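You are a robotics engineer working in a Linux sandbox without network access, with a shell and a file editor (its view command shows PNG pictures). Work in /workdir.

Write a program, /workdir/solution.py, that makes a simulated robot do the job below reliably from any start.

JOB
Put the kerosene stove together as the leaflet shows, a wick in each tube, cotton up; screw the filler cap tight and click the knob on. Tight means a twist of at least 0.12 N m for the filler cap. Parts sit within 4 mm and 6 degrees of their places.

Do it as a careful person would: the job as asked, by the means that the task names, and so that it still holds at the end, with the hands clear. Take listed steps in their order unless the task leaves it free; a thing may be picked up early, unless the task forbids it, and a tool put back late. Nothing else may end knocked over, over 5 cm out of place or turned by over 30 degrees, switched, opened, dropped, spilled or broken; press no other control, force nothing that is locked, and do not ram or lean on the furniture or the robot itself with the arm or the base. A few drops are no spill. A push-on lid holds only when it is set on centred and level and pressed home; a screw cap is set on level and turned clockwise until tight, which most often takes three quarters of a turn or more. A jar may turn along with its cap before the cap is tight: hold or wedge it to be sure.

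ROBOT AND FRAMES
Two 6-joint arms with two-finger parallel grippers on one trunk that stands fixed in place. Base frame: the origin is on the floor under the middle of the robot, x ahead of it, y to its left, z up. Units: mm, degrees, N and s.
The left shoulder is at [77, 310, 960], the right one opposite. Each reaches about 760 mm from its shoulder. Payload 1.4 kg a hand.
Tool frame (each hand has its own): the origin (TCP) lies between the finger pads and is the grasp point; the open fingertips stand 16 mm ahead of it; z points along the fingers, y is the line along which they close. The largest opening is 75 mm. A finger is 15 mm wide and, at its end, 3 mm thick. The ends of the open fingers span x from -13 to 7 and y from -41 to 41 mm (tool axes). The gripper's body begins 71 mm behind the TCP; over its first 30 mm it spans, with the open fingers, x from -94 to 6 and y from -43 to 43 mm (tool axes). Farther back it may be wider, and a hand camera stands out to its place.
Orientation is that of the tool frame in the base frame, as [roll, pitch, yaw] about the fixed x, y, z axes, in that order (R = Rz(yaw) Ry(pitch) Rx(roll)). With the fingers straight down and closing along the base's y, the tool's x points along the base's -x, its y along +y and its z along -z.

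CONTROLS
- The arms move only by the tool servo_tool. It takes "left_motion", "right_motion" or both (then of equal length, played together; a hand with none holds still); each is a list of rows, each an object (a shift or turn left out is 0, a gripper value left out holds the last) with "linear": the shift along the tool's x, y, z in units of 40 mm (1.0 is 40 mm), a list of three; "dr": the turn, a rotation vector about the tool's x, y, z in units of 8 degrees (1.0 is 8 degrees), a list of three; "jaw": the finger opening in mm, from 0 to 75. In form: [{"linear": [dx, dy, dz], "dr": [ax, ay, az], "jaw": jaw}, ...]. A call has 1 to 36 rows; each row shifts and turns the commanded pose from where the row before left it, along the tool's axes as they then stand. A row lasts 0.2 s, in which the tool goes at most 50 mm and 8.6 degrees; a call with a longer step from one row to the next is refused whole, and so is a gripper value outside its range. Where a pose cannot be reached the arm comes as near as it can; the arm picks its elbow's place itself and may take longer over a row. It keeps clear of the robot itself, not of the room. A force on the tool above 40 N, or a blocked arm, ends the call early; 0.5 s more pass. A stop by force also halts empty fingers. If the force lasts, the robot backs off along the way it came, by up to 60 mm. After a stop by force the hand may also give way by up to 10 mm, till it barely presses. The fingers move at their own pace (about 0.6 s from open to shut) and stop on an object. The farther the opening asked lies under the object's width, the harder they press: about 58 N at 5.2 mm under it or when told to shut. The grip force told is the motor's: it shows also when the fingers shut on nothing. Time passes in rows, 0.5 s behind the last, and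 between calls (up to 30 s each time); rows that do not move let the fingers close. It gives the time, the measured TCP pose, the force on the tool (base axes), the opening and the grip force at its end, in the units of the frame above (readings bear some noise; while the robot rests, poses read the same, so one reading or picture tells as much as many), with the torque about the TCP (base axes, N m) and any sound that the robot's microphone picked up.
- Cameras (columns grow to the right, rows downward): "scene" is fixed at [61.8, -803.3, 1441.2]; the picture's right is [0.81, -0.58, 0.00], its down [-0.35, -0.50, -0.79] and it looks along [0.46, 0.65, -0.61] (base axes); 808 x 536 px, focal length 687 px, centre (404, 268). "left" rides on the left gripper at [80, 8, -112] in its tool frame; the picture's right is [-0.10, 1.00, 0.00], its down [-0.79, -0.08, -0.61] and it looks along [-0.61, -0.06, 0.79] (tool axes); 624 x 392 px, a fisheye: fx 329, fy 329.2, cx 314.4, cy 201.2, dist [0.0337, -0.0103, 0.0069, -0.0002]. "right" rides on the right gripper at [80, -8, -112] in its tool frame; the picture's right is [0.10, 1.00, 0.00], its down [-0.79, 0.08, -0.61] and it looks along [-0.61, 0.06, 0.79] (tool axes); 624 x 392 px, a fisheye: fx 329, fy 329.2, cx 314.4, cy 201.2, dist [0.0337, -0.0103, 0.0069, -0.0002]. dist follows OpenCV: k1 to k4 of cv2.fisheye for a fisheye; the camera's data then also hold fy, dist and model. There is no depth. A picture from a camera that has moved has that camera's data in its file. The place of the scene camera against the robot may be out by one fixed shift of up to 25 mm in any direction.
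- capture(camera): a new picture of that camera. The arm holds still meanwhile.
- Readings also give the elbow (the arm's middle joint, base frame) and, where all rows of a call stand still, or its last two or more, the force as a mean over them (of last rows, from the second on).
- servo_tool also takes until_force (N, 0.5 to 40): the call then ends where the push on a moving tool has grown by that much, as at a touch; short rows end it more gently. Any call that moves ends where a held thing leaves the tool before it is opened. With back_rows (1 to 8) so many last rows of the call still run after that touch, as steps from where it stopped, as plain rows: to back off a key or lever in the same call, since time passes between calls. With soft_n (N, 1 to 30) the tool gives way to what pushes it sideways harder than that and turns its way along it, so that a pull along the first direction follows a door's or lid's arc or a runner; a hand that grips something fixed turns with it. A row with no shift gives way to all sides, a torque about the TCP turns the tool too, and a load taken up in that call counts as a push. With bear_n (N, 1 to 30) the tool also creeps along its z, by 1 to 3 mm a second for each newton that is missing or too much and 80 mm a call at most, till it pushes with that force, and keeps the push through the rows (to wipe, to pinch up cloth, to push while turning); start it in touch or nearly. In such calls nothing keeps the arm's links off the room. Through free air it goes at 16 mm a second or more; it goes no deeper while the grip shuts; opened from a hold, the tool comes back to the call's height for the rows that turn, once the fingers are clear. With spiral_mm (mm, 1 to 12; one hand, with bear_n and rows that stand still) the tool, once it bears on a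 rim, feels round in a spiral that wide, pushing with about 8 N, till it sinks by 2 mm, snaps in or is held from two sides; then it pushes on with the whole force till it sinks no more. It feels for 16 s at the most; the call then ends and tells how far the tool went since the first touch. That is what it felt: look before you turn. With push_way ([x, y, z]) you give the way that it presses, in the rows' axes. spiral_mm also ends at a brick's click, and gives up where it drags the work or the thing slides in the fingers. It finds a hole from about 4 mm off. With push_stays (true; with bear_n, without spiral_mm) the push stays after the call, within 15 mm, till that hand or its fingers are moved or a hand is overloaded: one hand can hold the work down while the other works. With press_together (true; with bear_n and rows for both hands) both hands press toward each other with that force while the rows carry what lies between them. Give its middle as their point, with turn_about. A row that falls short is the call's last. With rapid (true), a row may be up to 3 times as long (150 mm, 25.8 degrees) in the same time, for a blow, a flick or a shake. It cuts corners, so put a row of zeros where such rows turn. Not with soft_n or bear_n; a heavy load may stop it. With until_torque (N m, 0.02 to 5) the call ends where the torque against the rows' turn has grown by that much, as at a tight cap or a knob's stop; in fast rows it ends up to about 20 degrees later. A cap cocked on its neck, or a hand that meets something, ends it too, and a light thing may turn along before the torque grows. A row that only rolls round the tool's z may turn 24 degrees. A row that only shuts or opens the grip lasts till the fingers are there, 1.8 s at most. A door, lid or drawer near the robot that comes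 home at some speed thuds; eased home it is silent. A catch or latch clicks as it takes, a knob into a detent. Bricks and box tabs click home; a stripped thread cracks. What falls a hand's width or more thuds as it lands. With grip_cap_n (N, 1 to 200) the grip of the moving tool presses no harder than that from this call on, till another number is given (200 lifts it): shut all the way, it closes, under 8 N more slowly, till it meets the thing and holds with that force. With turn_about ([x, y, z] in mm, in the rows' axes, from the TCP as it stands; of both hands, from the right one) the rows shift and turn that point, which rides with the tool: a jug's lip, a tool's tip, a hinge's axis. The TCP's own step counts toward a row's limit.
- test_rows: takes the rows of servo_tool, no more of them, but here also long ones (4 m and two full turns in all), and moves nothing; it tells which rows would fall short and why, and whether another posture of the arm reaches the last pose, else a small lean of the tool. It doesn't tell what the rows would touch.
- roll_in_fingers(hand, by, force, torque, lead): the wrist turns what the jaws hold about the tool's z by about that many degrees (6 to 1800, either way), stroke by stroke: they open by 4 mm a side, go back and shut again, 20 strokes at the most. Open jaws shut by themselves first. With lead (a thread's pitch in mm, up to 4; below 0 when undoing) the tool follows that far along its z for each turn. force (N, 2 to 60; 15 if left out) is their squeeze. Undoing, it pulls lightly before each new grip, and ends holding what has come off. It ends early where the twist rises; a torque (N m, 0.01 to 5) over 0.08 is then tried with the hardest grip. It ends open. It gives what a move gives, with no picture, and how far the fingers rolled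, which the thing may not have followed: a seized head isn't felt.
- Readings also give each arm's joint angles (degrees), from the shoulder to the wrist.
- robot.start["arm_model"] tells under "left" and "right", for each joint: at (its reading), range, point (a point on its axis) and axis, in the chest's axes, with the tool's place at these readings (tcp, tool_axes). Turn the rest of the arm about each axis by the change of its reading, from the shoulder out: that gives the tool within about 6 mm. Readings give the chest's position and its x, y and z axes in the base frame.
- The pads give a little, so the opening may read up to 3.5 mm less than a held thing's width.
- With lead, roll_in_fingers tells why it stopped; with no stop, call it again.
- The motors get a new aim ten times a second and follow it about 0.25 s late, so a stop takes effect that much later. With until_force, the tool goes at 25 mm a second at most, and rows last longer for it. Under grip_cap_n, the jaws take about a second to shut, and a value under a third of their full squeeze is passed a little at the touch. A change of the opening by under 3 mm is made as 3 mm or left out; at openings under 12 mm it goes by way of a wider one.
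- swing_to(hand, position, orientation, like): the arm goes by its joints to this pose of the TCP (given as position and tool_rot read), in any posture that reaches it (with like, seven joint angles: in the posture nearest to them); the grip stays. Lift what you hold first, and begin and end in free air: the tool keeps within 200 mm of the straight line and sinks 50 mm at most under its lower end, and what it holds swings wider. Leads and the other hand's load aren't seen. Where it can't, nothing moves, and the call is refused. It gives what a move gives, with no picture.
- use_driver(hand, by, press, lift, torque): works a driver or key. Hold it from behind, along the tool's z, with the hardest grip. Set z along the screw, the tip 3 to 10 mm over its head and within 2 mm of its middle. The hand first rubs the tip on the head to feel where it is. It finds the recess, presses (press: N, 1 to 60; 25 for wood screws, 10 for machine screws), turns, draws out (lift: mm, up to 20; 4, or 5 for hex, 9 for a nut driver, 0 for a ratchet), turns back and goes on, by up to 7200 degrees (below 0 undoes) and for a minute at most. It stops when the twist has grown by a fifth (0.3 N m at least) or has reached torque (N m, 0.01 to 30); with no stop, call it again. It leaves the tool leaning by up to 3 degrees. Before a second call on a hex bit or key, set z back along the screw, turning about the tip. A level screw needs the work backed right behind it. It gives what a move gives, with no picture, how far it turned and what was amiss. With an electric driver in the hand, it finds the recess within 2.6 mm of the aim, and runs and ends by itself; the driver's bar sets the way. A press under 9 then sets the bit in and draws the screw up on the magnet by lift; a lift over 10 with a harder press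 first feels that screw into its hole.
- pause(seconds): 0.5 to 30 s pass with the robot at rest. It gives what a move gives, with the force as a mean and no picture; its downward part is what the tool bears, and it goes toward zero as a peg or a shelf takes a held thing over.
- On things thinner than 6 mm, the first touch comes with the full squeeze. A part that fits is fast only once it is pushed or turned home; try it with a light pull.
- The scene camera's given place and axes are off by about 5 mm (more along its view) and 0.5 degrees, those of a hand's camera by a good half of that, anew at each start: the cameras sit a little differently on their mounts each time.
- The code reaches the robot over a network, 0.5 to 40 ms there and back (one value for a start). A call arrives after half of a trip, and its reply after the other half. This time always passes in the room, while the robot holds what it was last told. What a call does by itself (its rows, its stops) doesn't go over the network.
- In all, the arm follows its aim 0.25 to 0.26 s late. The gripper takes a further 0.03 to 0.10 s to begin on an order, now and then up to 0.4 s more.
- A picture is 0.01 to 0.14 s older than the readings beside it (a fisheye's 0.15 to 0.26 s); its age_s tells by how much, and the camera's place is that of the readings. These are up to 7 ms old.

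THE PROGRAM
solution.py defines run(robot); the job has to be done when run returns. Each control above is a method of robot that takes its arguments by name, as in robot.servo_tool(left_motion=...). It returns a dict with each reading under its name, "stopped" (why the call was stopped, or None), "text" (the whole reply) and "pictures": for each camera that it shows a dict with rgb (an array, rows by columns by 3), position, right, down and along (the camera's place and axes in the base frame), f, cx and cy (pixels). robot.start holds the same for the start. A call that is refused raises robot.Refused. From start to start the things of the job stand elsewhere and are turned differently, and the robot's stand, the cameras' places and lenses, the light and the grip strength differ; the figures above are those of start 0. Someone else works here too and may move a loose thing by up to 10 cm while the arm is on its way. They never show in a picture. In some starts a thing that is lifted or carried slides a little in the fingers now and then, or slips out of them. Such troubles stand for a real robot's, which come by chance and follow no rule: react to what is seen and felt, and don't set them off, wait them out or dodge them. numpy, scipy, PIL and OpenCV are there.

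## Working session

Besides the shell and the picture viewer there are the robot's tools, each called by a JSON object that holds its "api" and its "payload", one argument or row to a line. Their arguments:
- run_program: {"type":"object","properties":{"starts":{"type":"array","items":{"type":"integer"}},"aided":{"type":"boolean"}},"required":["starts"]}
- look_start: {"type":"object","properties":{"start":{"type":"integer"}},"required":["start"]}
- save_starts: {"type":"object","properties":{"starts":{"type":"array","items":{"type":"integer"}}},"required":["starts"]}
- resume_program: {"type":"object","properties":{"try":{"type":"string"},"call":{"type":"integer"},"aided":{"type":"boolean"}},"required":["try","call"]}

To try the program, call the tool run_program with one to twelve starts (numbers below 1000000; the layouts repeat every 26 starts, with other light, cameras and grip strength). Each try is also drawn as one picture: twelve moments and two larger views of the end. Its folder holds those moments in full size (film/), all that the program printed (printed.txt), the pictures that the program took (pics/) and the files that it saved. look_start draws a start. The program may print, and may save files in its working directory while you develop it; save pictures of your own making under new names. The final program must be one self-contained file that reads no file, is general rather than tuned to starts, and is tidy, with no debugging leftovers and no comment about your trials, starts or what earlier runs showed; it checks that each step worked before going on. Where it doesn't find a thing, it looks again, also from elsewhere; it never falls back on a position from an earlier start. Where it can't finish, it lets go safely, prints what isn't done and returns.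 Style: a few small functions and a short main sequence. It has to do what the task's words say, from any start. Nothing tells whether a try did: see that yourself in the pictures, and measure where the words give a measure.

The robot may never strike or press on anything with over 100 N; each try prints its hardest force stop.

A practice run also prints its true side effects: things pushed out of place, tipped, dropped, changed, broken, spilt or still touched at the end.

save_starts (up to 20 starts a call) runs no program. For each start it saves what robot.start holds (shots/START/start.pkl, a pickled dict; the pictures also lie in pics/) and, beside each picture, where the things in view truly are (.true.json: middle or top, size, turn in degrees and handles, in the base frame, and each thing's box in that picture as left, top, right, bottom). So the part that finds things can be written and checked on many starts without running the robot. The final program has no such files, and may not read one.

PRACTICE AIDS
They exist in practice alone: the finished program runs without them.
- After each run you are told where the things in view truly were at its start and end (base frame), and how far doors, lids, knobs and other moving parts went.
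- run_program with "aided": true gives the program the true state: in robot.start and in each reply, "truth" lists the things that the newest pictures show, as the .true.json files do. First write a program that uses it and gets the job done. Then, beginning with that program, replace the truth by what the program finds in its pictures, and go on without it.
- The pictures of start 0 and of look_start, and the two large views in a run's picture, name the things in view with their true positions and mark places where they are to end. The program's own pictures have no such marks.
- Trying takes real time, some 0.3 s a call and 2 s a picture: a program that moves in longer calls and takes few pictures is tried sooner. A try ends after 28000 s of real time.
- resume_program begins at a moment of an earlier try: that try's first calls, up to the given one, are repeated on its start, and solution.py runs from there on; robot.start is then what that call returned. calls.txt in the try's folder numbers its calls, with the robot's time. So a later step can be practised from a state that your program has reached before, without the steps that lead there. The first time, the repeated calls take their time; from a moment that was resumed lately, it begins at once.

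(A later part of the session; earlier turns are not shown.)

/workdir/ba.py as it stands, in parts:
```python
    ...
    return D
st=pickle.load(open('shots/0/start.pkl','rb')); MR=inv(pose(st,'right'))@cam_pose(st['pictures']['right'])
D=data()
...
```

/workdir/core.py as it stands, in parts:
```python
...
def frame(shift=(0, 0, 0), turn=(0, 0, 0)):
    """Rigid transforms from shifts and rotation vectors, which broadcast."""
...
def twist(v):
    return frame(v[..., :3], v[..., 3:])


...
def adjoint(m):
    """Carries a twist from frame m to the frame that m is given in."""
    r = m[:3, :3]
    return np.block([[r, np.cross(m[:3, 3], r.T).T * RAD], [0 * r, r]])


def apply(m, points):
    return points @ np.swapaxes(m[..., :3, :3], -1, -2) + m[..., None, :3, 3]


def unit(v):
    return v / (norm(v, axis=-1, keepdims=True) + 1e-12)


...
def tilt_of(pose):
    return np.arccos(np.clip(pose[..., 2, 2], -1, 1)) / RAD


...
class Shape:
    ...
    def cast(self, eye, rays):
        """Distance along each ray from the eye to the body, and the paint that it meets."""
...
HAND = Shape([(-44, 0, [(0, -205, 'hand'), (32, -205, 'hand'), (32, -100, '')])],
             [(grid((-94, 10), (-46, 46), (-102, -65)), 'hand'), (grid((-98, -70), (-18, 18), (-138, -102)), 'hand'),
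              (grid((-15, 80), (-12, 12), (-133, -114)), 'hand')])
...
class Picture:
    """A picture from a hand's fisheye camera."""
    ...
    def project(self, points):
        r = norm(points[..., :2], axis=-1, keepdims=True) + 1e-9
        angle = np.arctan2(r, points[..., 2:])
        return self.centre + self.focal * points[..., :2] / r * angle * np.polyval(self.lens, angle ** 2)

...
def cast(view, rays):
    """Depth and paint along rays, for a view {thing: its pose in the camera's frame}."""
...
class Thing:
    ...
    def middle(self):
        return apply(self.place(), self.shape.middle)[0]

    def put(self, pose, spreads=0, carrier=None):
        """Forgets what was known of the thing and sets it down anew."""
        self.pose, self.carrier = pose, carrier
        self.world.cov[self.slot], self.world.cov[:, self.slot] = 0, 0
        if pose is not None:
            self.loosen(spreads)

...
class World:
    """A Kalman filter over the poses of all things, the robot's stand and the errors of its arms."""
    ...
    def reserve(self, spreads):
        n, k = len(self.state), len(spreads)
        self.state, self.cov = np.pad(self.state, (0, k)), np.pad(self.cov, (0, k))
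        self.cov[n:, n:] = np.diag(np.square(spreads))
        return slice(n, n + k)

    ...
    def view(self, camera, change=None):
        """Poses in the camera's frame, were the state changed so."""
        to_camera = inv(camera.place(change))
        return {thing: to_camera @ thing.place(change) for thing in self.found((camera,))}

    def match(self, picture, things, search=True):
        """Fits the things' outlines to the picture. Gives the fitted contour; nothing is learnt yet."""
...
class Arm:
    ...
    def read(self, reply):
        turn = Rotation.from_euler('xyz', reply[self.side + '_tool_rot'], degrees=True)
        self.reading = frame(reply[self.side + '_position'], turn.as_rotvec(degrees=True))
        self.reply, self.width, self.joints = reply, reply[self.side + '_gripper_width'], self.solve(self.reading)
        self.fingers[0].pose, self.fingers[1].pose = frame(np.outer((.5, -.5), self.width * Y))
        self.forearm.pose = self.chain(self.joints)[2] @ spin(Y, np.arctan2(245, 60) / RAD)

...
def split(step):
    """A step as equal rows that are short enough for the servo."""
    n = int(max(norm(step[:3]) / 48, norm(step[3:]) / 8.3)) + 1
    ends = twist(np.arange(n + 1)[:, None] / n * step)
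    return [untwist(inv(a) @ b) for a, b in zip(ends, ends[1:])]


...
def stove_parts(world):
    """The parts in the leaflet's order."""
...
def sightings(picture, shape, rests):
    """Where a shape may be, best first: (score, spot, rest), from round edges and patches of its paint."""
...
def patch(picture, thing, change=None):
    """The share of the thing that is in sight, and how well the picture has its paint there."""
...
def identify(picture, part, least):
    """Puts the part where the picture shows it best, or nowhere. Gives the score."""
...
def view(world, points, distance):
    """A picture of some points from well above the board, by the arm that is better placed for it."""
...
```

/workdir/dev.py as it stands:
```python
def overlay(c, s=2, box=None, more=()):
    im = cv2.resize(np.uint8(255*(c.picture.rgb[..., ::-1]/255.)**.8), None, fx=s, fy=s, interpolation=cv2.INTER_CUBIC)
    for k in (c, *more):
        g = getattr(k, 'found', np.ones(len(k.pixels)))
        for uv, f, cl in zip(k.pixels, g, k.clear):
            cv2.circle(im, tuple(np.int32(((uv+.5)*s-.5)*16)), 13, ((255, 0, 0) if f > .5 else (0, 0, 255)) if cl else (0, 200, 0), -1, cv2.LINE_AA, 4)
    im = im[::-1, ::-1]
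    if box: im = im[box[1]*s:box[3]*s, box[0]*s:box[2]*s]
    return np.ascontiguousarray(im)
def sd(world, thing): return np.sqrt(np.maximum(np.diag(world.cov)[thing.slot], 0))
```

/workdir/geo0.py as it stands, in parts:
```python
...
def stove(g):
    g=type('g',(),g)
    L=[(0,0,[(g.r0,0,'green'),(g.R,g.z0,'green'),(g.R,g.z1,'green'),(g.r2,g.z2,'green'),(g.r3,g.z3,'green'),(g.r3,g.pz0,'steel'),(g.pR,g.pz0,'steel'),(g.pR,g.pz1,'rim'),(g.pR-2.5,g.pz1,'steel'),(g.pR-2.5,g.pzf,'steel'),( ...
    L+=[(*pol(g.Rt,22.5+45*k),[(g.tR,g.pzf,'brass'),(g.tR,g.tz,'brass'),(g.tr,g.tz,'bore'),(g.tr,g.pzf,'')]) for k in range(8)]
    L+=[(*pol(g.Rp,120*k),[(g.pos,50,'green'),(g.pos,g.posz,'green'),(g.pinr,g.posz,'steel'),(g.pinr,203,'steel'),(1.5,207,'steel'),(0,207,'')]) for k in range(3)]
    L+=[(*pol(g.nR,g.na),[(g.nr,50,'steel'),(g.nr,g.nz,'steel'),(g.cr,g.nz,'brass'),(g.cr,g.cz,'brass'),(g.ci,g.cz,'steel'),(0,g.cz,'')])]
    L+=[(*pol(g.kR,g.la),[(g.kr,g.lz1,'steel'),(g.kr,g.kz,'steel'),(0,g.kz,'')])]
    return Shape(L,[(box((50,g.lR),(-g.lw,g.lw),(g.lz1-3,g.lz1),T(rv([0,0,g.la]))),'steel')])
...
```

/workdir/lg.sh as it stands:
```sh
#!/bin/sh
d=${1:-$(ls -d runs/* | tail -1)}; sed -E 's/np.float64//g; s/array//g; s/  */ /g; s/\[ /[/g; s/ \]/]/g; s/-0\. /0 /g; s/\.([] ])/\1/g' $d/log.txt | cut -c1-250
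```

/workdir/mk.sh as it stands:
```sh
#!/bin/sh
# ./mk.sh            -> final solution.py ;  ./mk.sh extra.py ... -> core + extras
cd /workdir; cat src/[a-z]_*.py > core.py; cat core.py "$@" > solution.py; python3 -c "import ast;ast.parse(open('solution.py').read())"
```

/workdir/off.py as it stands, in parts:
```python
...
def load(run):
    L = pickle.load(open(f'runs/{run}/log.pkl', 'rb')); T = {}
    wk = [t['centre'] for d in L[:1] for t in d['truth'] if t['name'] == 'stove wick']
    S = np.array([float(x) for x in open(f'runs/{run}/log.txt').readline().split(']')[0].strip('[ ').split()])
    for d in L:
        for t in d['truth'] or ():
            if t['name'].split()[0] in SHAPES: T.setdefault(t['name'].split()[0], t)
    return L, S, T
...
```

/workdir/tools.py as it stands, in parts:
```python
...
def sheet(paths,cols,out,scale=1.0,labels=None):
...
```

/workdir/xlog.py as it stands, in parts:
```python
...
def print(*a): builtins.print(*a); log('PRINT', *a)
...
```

```bash
cd /workdir; for s in 34 35; do echo == $s; ./lg.sh runs/026_start$s | head -70; done
```

```text
== 34
S [485 -30 752] 8
> find_stove c0
 p1 c2 l finger 0.61 d [0 0 0 0 0 0] at [-135.5 260.1 359.4] 
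 p2 c4 r finger 0.56 d [0 0 0 0 0 0] at [-168.2 -166.5 360] 
< find_stove 23.7s [488.6 -32.3 751.6]
> find c7
 p6 identify pan support 0.97 [22.3 314.7 12.5] true[-0.3 0.3 0.5] t0/0
 p6 identify filler cap 1.06 [-205.6 143.4 9] true[0.6 -0.4 0] t0/0
 p6 identify knob 1.01 [-163.1 32.2 11.3] true[1.1 -0.2 -0.3] t87/90
 p6 identify inner sleeve 0.79 [-162 -238 29.9] true[62 -174 14.1] t0/90
 p6 identify flame spreader 0.72 [-211.7 -147.4 14] true[0.7 0.4 0] t0/0
 p7 identify filler cap 1.10 [-206.5 142.6 9] true[1.5 0.4 0] t0/0
 p7 identify knob 1.05 [-163.3 30.8 11.3] true[1.3 1.2 -0.3] t87/90
 p7 identify inner sleeve 0.76 [-151.5 -267.8 29.8] true[51.5 -144.2 14.2] t0/90
 p8 identify pan support 1.07 [23.2 318.6 12.5] true[-1.2 -3.6 0.5] t0/0
 p8 identify filler cap 1.05 [-205.8 143.9 9] true[0.8 -0.9 -0] t0/0
 p8 identify knob 1.01 [-164.3 29.2 11.3] true[2.3 2.8 -0.3] t87/90
 p8 identify outer sleeve 0.73 [-150.4 -283.3 48] true[0.4 2.3 0] t0/0
 p8 identify inner sleeve 0.78 [-100.6 -413.2 43.9] true[0.6 1.2 0.1] t0/0
 p8 identify flame spreader 0.94 [-211.5 -148.5 14.1] true[0.5 1.5 -0.1] t0/0
 p9 identify heat shield 0.69 [108.9 -251.9 56.3] true[-0.9 -1.1 -0.3] t0/0
 p9 identify filler cap 0.49 [-165.2 34.1 9.1] true[-39.8 108.9 -0.1] t0/0
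 p9 identify outer sleeve 0.87 [-151 -281.9 48.1] true[1 0.9 -0.1] t0/0
 p9 identify inner sleeve 0.72 [-100.3 -413.5 44.1] true[0.3 1.5 -0.1] t0/0
 p9 identify flame spreader 0.80 [-211.9 -145.9 14] true[0.9 -1.1 0] t0/0
 p10 identify heat shield 0.85 [109 -253.7 56.2] true[-1 0.7 -0.2] t0/0
 p11 identify pan support 0.93 [23.1 315.2 12.8] true[-1.1 -0.2 0.2] t0/0
 p12 identify filler cap 1.05 [-205.5 142.4 9] true[0.5 0.6 0] t0/0
 p13 identify knob 1.04 [-162.5 30.8 11.3] true[0.5 1.2 -0.3] t87/90
 p14 identify outer sleeve 0.76 [-151 -282.4 48.1] true[1 1.4 -0.1] t0/0
 p15 identify inner sleeve 0.78 [-100.5 -413.2 44] true[0.5 1.2 -0] t0/0
 p19 identify inner sleeve 0.47 [-99.9 -413.5 44] true[-0.1 1.5 -0] t0/0
 p20 identify inner sleeve 0.79 [-99.9 -414.7 44] true[-0.1 2.7 0] t0/0
 p21 identify inner sleeve 0.55 [-209.4 610.8 17.8] true[109.4 -1022.8 26.2] t0/90
 p21 identify flame spreader 0.56 [-104.7 619.9 2] true[-106.3 -766.9 12] t0/0
 p22 identify flame spreader 0.55 [-80.4 624.2 2] true[-130.6 -771.2 12] t0/0
 p23 identify flame spreader 0.51 [-217.5 624.4 2] true[6.5 -771.4 12] t0/0
 p28 identify inner sleeve 0.47 [-238.6 -127.1 29.7] true[138.6 -284.9 14.3] t0/90
 p28 identify flame spreader 0.46 [205.7 624.2 2] true[-416.7 -771.2 12] t0/0
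 p29 identify inner sleeve 0.67 [-301.7 -442.6 17.7] true[201.7 30.6 26.3] t0/90
 p29 identify flame spreader 0.86 [-211.6 -147.9 14] true[0.6 0.9 0] t0/0
 p30 identify inner sleeve 0.72 [-206.6 609.4 17.8] true[106.6 -1021.4 26.2] t0/90
 p30 identify flame spreader 0.95 [-211.9 -147.4 14] true[0.9 0.4 -0] t0/0
 p31 identify inner sleeve 0.59 [-100.8 -413.6 44] true[0.8 1.6 0] t0/0
 p32 c70 left stove 0.00 0.00 [0 0 0 0 0 -0] [-0.2 -0.4 0 0 0 -0.2]
 p33 identify inner sleeve 0.69 [-99.3 -412.7 44] true[-0.7 0.7 0] t0/0
 p34 identify flame spreader 0.96 [-211.2 -147.6 14] true[0.2 0.6 -0] t0/0
 p35 identify inner sleeve 0.62 [-99.9 -413.6 44] true[-0.1 1.6 -0] t0/0
 p36 identify inner sleeve 0.58 [-100.7 -413.9 44] true[0.7 1.9 -0] t0/0
 p37 identify inner sleeve 0.56 [100.4 612.4 17.7] true[-200.4 -1024.4 26.3] t0/90
PRINT not found: inner sleeve Not done: filler cap, knob, wick 1, wick 2, wick 3, wick 4, wick 5, wick 6, wick 7, wick 8, inner sleeve, flame spreader, outer sleeve, heat shield, pan support
> retreat c91
END 464s cpu 98s calls 96 pics 41
== 35
S [535 -130 752] 8
> find_stove c0
 p1 c2 r finger 0.68 d [0 0 0 0 0 0] at [-170.1 -166.4 360.8] 
 p2 c4 l finger 0.63 d [0 0 0 0 0 0] at [-137 258.5 360.5] 
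PRINT not found: stove Not done: filler cap, knob, wick 1, wick 2, wick 3, wick 4, wick 5, wick 6, wick 7, wick 8, inner sleeve, flame spreader, outer sleeve, heat shield, pan support
> retreat c8
END 69s cpu 9s calls 14 pics 6
```

View /workdir/start0/pics/000_scene.png

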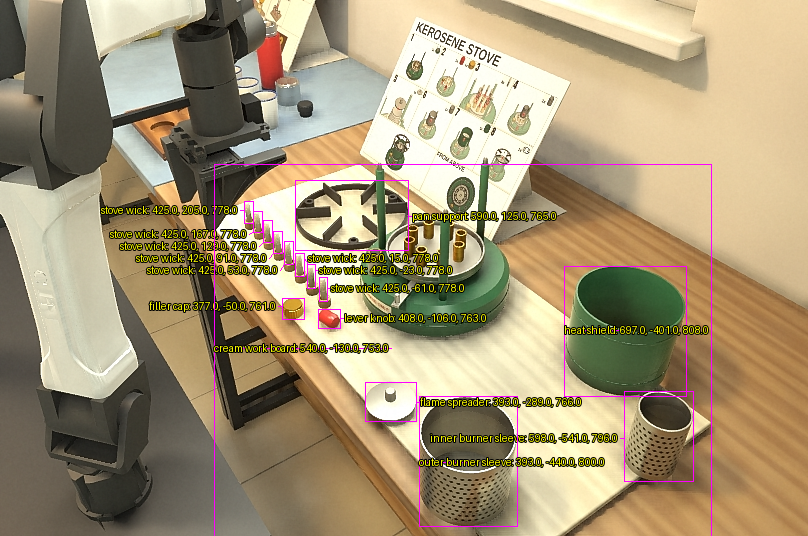

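```bash
cd /workdir && cat tools.py | head -40; ls runs/026_start34/pics | head -50; cat zo.py; cat replay.py | head -60
```

```text
import json,pickle,numpy as np,cv2
from PIL import Image
def crop(path,box,scale,out):
    im=Image.open(path).crop(box); im=im.resize((int(im.width*scale),int(im.height*scale)),Image.BICUBIC); im.save(out)
def sheet(paths,cols,out,scale=1.0,labels=None):
    ims=[cv2.imread(p) if isinstance(p,str) else p for p in paths]
    ims=[cv2.resize(i,None,fx=scale,fy=scale,interpolation=cv2.INTER_AREA if scale<1 else cv2.INTER_CUBIC) for i in ims]
    h=max(i.shape[0] for i in ims); w=max(i.shape[1] for i in ims)
    rows=(len(ims)+cols-1)//cols
    S=np.zeros((rows*h,cols*w,3),np.uint8)
    for k,i in enumerate(ims):
        if labels: 
            i=i.copy(); cv2.putText(i,str(labels[k]),(3,14),cv2.FONT_HERSHEY_SIMPLEX,0.5,(255,0,255),1,cv2.LINE_AA)
        S[(k//cols)*h:(k//cols)*h+i.shape[0],(k%cols)*w:(k%cols)*w+i.shape[1]]=i
    cv2.imwrite(out,S)
def up(p): return np.ascontiguousarray(p['rgb'][::-1,::-1,::-1])
def zoom(im,box,s): return cv2.resize(im[box[1]:box[3],box[0]:box[2]],None,fx=s,fy=s,interpolation=cv2.INTER_CUBIC)
000_left.json
000_left.png
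000_right.json
000_right.png
000_scene.json
000_scene.png
002_left.json
002_left.png
005_right.json
005_right.png
006_left.json
006_left.png
007_left.json
007_left.png
008_right.json
008_right.png
012_left.json
012_left.png
015_left.json
015_left.png
019_right.json
019_right.png
022_right.json
022_right.png
025_right.json
025_right.png
029_left.json
029_left.png
032_left.json
032_left.png
037_right.json
037_right.png
040_right.json
040_right.png
042_right.json
042_right.png
045_right.json
045_right.png
048_right.json
048_right.png
050_right.json
050_right.png
053_right.json
053_right.png
055_right.json
055_right.png
058_right.json
058_right.png
060_right.json
060_right.png
"""zo.py run name n1 n2 ... : zoomed raw pictures round a part with the model outline (from log.pkl)"""
from core import *
import sys, pickle
from tools import sheet
run, name = sys.argv[1:3]; L = {d['n']: d for d in pickle.load(open(f'runs/{run}/log.pkl', 'rb'))}; out = []
SH = dict(knob=KNOB, filler=CAP, wick=WICK, inner=INNER, outer=OUTER, heat=SHIELD, flame=SPREADER, pan=SUPPORT, stove=STOVE)[name.split()[0]]
for n in map(int, sys.argv[3:]):
    d = dict(L[n]); d['rgb'] = cv2.imread(sorted(__import__('glob').glob(f'runs/{run}/pics/*_*t.png'), key=lambda f: int(f.split('/')[-1].split('_')[0]))[n + 1])[..., ::-1]; p = Picture(d, None); P = inv(d['cam']) @ [v for k, v in d['things'].items() if k.startswith(name)][0]
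    c = p.project(apply(P, SH.middle))[0]; r = max(25, 1.35 * SH.radius / norm(apply(P, SH.middle)) * 329); s = 200 / r
    M = np.array([[-s, 0, 200 + s * c[0]], [0, -s, 200 + s * c[1]]]); im = cv2.warpAffine(np.ascontiguousarray(d['rgb'][..., ::-1]), M, (400, 400), flags=cv2.INTER_CUBIC)
    for uv in p.project(apply(P, SH.outline(inv(P)[:3, 3], SH.radius / 10)[0])): cv2.circle(im, tuple(np.int32((M @ [*uv, 1]) * 16)), 14, (255, 255, 0), -1, cv2.LINE_AA, 4)
    out.append(im)
sheet(out, 4, 'v/a.png', labels=sys.argv[3:])
import time,pickle,json
from core import *
exec(open('dev.py').read())
from tools import sheet
np.set_printoptions(precision=2,suppress=True,linewidth=170)
class R: pass
def setup(st,S):
    r=R(); r.start=pickle.load(open(f'shots/{st}/start.pkl','rb'))
    w=World(); w.put(w.stand,frame(-np.array(S)+(4,-5,0)),(8,8,3,.2,.2,.7))
    w.stove=w.add('stove',STOVE); w.put(w.stove,frame(),(1,1,0,0,0,.5))
    w.wicks=[w.add('wick',WICK) for _ in CUPS]
    for t,c in zip(w.wicks,CUPS): w.put(t,frame((*c,0)),(.3,.3,0,.5,.5,0))
    w.parts={}
    for t in json.load(open(f'shots/{st}/pics/000_scene.true.json'))['things']:
        sh={'inner':INNER,'outer':OUTER,'heat':SHIELD,'flame':SPREADER,'filler':CAP}.get(t['name'].split()[0])
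        if sh and not t['tilt']:
            k=w.parts[t['name'].split()[0]]=w.add(t['name'],sh); w.put(k,frame(np.r_[t['centre'][:2],t['foot_top_z'][0]]-S),(2,2,0,0,0,0))
    return w,{h:Arm(r,w,h) for h in ('left','right')}
def pic(A,p):
    a=A[p['h']]; before=a.joints
    a.reply={a.side+'_position':p['read'][:3,3],a.side+'_tool_rot':Rotation.from_matrix(p['read'][:3,:3]).as_euler('xyz',degrees=True),a.side+'_gripper_width':p['jaw']}
    a.drift(abs(a.joints-before)); return Picture(p,a)
```

```bash
cd /workdir && cat > pv.py <<'E'
"""pv.py run n1 n2 ...: sheet of raw hand pictures (upright)"""
import sys, glob, cv2
from tools import sheet
fs = sorted(glob.glob(f'runs/{sys.argv[1]}/pics/*_*t.png'), key=lambda f: int(f.split('/')[-1].split('_')[0]))
sheet([cv2.imread(fs[int(n) + 1])[::-1, ::-1].copy() for n in sys.argv[2:]], 3 if len(sys.argv) > 6 else 2, 'v/a.png', .8, labels=sys.argv[2:])
E
python3 pv.py 026_start34 15 16 17 18 33 35; cp v/a.png v/b.png; python3 pv.py 026_start35 3 4 5 6
```

```text
(no output)
```

View /workdir/v/b.png

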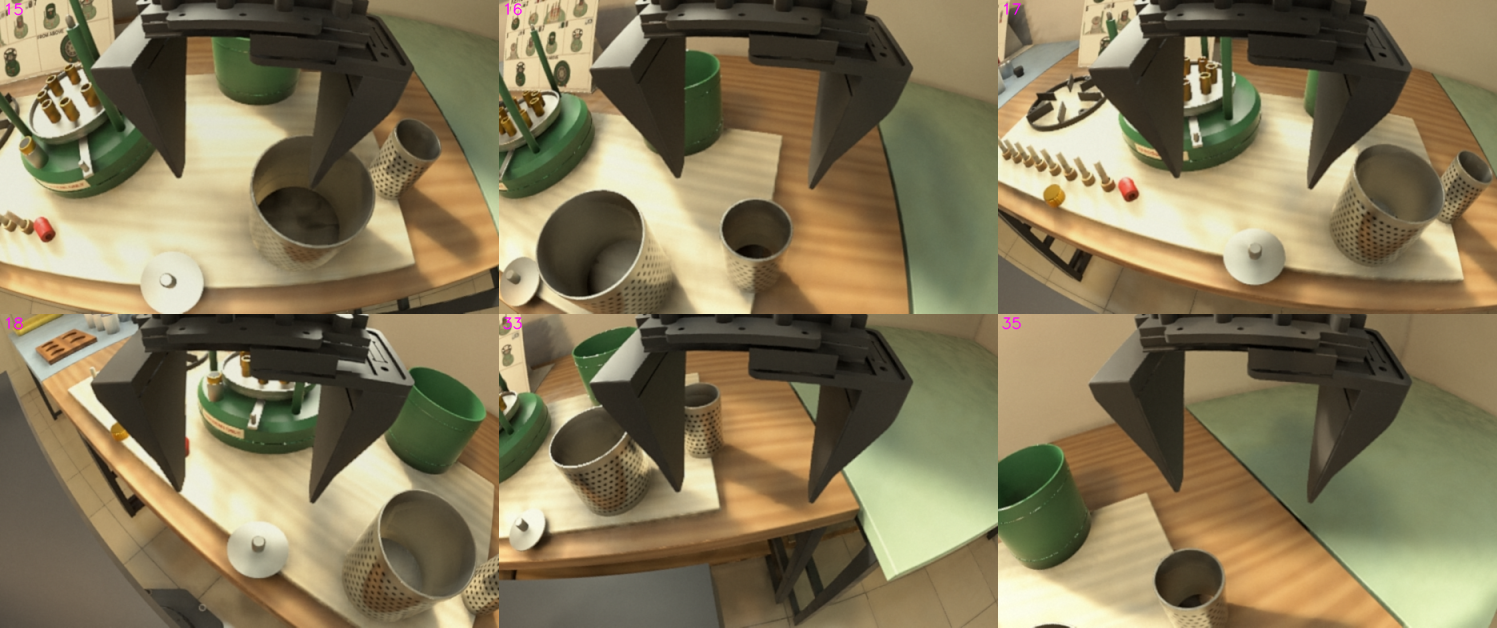

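View /workdir/v/a.png

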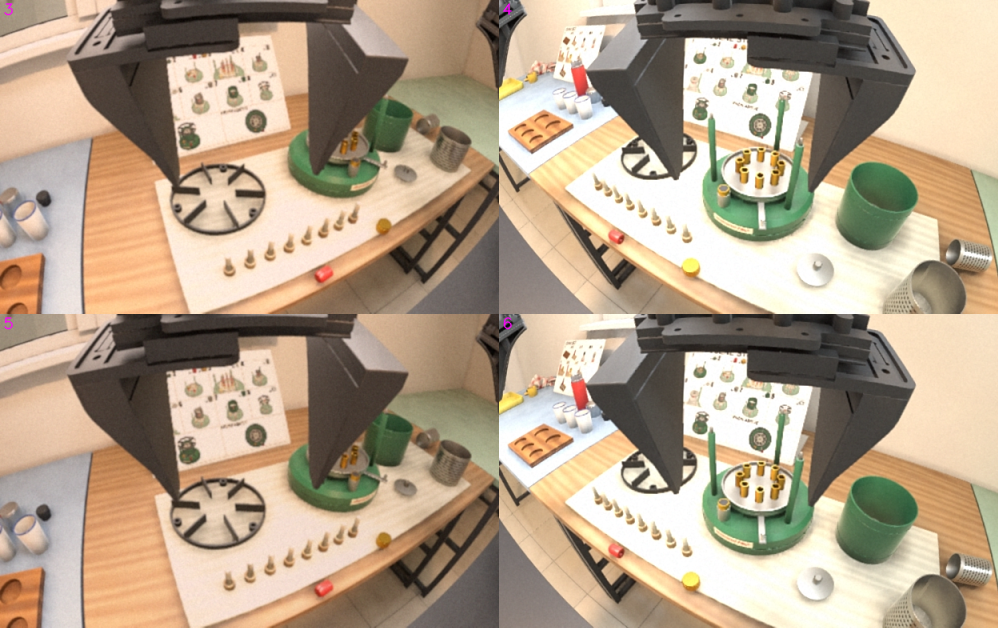

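```bash
cd /workdir && ./mk.sh && cat runs/026_start35/pics/00[5-9]_right.json | head -c 900; echo; ls runs/026_start35 runs/026_start35/pics; cat > rp.py <<'E'
"""offline replay of logged pictures: scene(run, n) -> picture, world, parts"""
from core import *
import pickle, glob, json, sys, time
from tools import sheet
exec(open('dev.py').read())
np.set_printoptions(precision=2, suppress=True, linewidth=170)
class R_: start = pickle.load(open('shots/0/start.pkl', 'rb'))
_L = {}
def files(run): return sorted(glob.glob(f'runs/{run}/pics/*_*t.png'), key=lambda f: int(f.split('/')[-1].split('_')[0]))
def logs(run):
    if run not in _L: _L[run] = {d['n']: d for d in pickle.load(open(f'runs/{run}/log.pkl', 'rb'))}
    return _L[run]
def raw(run, n):
    f = files(run)[n + 1]; d = json.load(open(f[:-3] + 'json')); d['rgb'] = np.ascontiguousarray(cv2.imread(f)[..., ::-1]); return d, f.split('_')[-1][:-4]
class Fixed(Arm):
    def place(s, change=None): return s.at if change is None else s.at @ twist(change[s.free])
    def gain(s):
        rows = np.zeros((6, len(s.world.state))); rows[:, s.free] = adjoint(s.at); return rows
def scene(run, n, keep=True):
    d = dict(logs(run)[n]); d['rgb'] = raw(run, n)[0]['rgb']
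    w = World(); w.stand.put(frame((-450, 0, -752))); a = Fixed(R_, w, d['h']); a.at = d['tool']; a.free = w.reserve((.4, .4, .4, .1, .1, .1)); w.arms = [a]
    a.camera.put(inv(d['tool']) @ d['cam']); a.forearm.put(None); w.stand.pose = None
    a.width = d['jaw']; a.fingers[0].pose, a.fingers[1].pose = frame(np.outer((.5, -.5), a.width * Y))
    w.stove.put(d['things']['stove']); c, k, ws, *rest = stove_parts(w); P = {p.name.split()[0] if p not in ws else p.name: p for p in (c, k, *ws, *rest)}
    for p in P.values():
        if p.name in d['things'] and keep: p.put(d['things'][p.name])
    return Picture(d, a.camera), w, P
def origin_of(run):
    return np.array([float(x) for x in open(f'runs/{run}/log.txt').readline().strip()[3:].split(']')[0].split()])
def truth(run, n, key):
    return [(np.array(t['centre']) - origin_of(run), t['tilt'], t['yaw']) for t in logs(run)[n]['truth'] if key in t['name']]
E
cat > t28.py <<'E'
from rp import *
run='026_start34'; out=[]
for n in (16,17,33,35):
    p,w,P=scene(run,n); part=P['inner']; part.put(None); T=truth(run,n,'inner')[0]
    L=sightings(p,part.shape,part.rests); print(n,[(round(s,2),tuple(spot[:2]),round(tilt_of(r))) for s,spot,r in L[:6]],T)
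    part.put(frame(T[0]*(1,1,0)),(3,3,0,0,0,0)); c=w.match(p,[part]); print(' q',c.quality,patch(p,part,c.change)); out.append(overlay(c,1))
    print(identify(p,part,0), part.middle())
sheet(out,2,'v/a.png')
E
OMP_NUM_THREADS=1 python3 t28.py | sed 's/np.float..//g'
```

```text
{"position": [168.0, -269.1, 1162.7], "right": [-0.4311, 0.9021, -0.0191], "down": [0.5276, 0.2691, 0.8058], "along": [0.7319, 0.3373, -0.5919], "f": 329.0, "cx": 314.4, "cy": 201.2, "fy": 329.2, "dist": [0.0337, -0.0103, 0.0069, -0.0002], "model": "fisheye", "age_s": 0.233}{"position": [168.0, -269.1, 1162.7], "right": [-0.4311, 0.902, -0.0191], "down": [0.5276, 0.2692, 0.8057], "along": [0.7319, 0.3373, -0.592], "f": 329.0, "cx": 314.4, "cy": 201.2, "fy": 329.2, "dist": [0.0337, -0.0103, 0.0069, -0.0002], "model": "fisheye", "age_s": 0.223}
runs/026_start35:
calls.txt
film
film.png
log.pkl
log.txt
o001.jpg
o002.jpg
pics
printed.txt
solution.py

runs/026_start35/pics:
000_left.json
000_left.png
000_right.json
000_right.png
000_scene.json
000_scene.png
002_right.json
002_right.png
005_left.json
005_left.png
006_left.json
006_left.png
007_right.json
007_right.png
008_left.json
008_left.png
009_right.json
009_right.png
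16 [((0.99), ((-238.0), (14.0)), 90), ((0.88), ((-252.0), (-198.0)), 0), ((0.88), ((-296.0), (486.0)), 90), ((0.87), ((-178.0), (-146.0)), 90), ((0.86), ((-248.0), (396.0)), 90), ((0.83), ((-228.0), (314.0)), 90)] (array([-100., -412.,   44.]), 0, 26.0)
 q 0.0 ((0.0), (0.0))Traceback (most recent call last):
  File "/workdir/t28.py", line 7, in <module>
    print(identify(p,part,0), part.middle())
                              ~~~~~~~~~~~^^
  File "/workdir/core.py", line 419, in middle
    return apply(self.place(), self.shape.middle)[0]
           ~~~~~^^^^^^^^^^^^^^^^^^^^^^^^^^^^^^^^^
  File "/workdir/core.py", line 53, in apply
    return points @ np.swapaxes(m[..., :3, :3], -1, -2) + m[..., None, :3, 3]
                                ~^^^^^^^^^^^^^
TypeError: 'NoneType' object is not subscriptable
```

```bash
cd /workdir && cat > t29.py <<'E'
from rp import *
run='026_start34'
for n in (15,16):
    p,w,P=scene(run,n); print(logs(run)[n]['cam'], p.camera.place(), [ (k, v.pose is not None) for k,v in P.items()][-6:])
    T=truth(run,n,'inner')[0]; print(p.project(apply(inv(p.camera.place()),T[0])))
    part=P['inner']; part.put(frame(T[0]*(1,1,0)),(3,3,0,0,0,0))
    v=w.view(p.camera); rays=unit(apply(v[part],part.shape.middle))
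    print([(t.shape is HAND, cast({t:v[t]},rays)) for t in v if np.isfinite(cast({t:v[t]},rays)[0][0])])
E
OMP_NUM_THREADS=1 python3 t29.py | sed 's/np.float..//g'
```

```text
[[   0.04    0.81    0.59 -247.91]
 [   1.     -0.04   -0.02 -225.19]
 [   0.01    0.59   -0.81  279.31]
 [   0.      0.      0.      1.  ]] [[   0.1    -0.79   -0.61   80.83]
 [   1.      0.07    0.06   -9.13]
 [  -0.     -0.61    0.79 -109.39]
 [   0.      0.      0.      1.  ]] [('wick 8', True), ('inner', False), ('flame', False), ('outer', True), ('heat', True), ('pan', True)]
[[-65.09 217.92]]
[(False, (array([296.81]), array([2]))), (False, (array([150.52]), array([3]))), (False, (array([436.03]), array([16])))]
[[  -0.2     0.68    0.71 -206.53]
 [   0.98    0.14    0.14 -424.66]
 [  -0.01    0.72   -0.69  275.57]
 [   0.      0.      0.      1.  ]] [[   0.1    -0.79   -0.61   80.84]
 [   1.      0.07    0.06   -9.12]
 [  -0.     -0.61    0.79 -109.39]
 [   0.      0.      0.      1.  ]] [('wick 8', True), ('inner', False), ('flame', False), ('outer', True), ('heat', True), ('pan', True)]
[[-65.05 217.91]]
[(False, (array([296.82]), array([2]))), (False, (array([150.52]), array([3]))), (False, (array([436.04]), array([16])))]
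```

```bash
cd /workdir && sed -i "s/a.camera.put(inv(d\['tool'\]) @ d\['cam'\])/a.camera.put(inv(d['tool']) @ d['cam'], 0, a)/" rp.py && sed -i 's/print(identify(p,part,0), part.middle())/print(identify(p,part,0), part.pose is None or part.middle())/' t28.py && OMP_NUM_THREADS=1 python3 t28.py | sed 's/np.float..//g'
```

```text
16 [((0.68), ((-100.0), (-414.0)), 0), ((0.44), ((-212.0), (-168.0)), 90), ((0.36), ((-76.0), (-408.0)), 90), ((0.32), ((-162.0), (-336.0)), 0), ((0.32), ((-154.0), (-290.0)), 90), ((0.3), ((-58.0), (-406.0)), 90)] (array([-100., -412.,   44.]), 0, 26.0)
 q 0.5588355457303041 ((0.9979123173277662), (0.25086262350672006))
0.628865785756835 [ -99.51 -413.24   44.09]
17 [((1.02), ((-72.0), (-440.0)), 90), ((1.0), ((-58.0), (-454.0)), 90), ((0.97), ((-84.0), (-432.0)), 0), ((0.86), ((-98.0), (-416.0)), 0), ((0.8), ((-134.0), (-368.0)), 0), ((0.7), ((2.0), (468.0)), 0)] (array([-100., -412.,   44.]), 0, 26.0)
 q 0.6892495884452233 ((0.8328025477707006), (0.6873839443610048))
0.8886031664402566 [-100.54 -411.97   44.07]
33 [((0.67), ((-126.0), (-410.0)), 90), ((0.66), ((-8.0), (-420.0)), 90), ((0.64), ((12.0), (-422.0)), 90), ((0.63), ((-226.0), (-168.0)), 90), ((0.61), ((-100.0), (-412.0)), 0), ((0.55), ((-218.0), (-156.0)), 90)] (array([-100., -412.,   44.]), 0, 26.0)
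 q 0.5167619976710944 ((0.9092382495948136), (0.5114957319109281))
0.68486333999651 [ -99.28 -412.64   43.96]
35 [((0.67), ((-100.0), (-414.0)), 0), ((0.39), ((-76.0), (-420.0)), 90), ((0.36), ((-70.0), (-422.0)), 90), ((0.21), ((-8.0), (-384.0)), 0), ((0.21), ((-94.0), (-422.0)), 0), ((0.2), ((-146.0), (-610.0)), 90)] (array([-100., -412.,   44.]), 0, 26.0)
 q 0.5576708636385121 ((0.8699186991869918), (0.21103736870670528))
0.6180825030195805 [ -99.93 -413.58   44.02]
```

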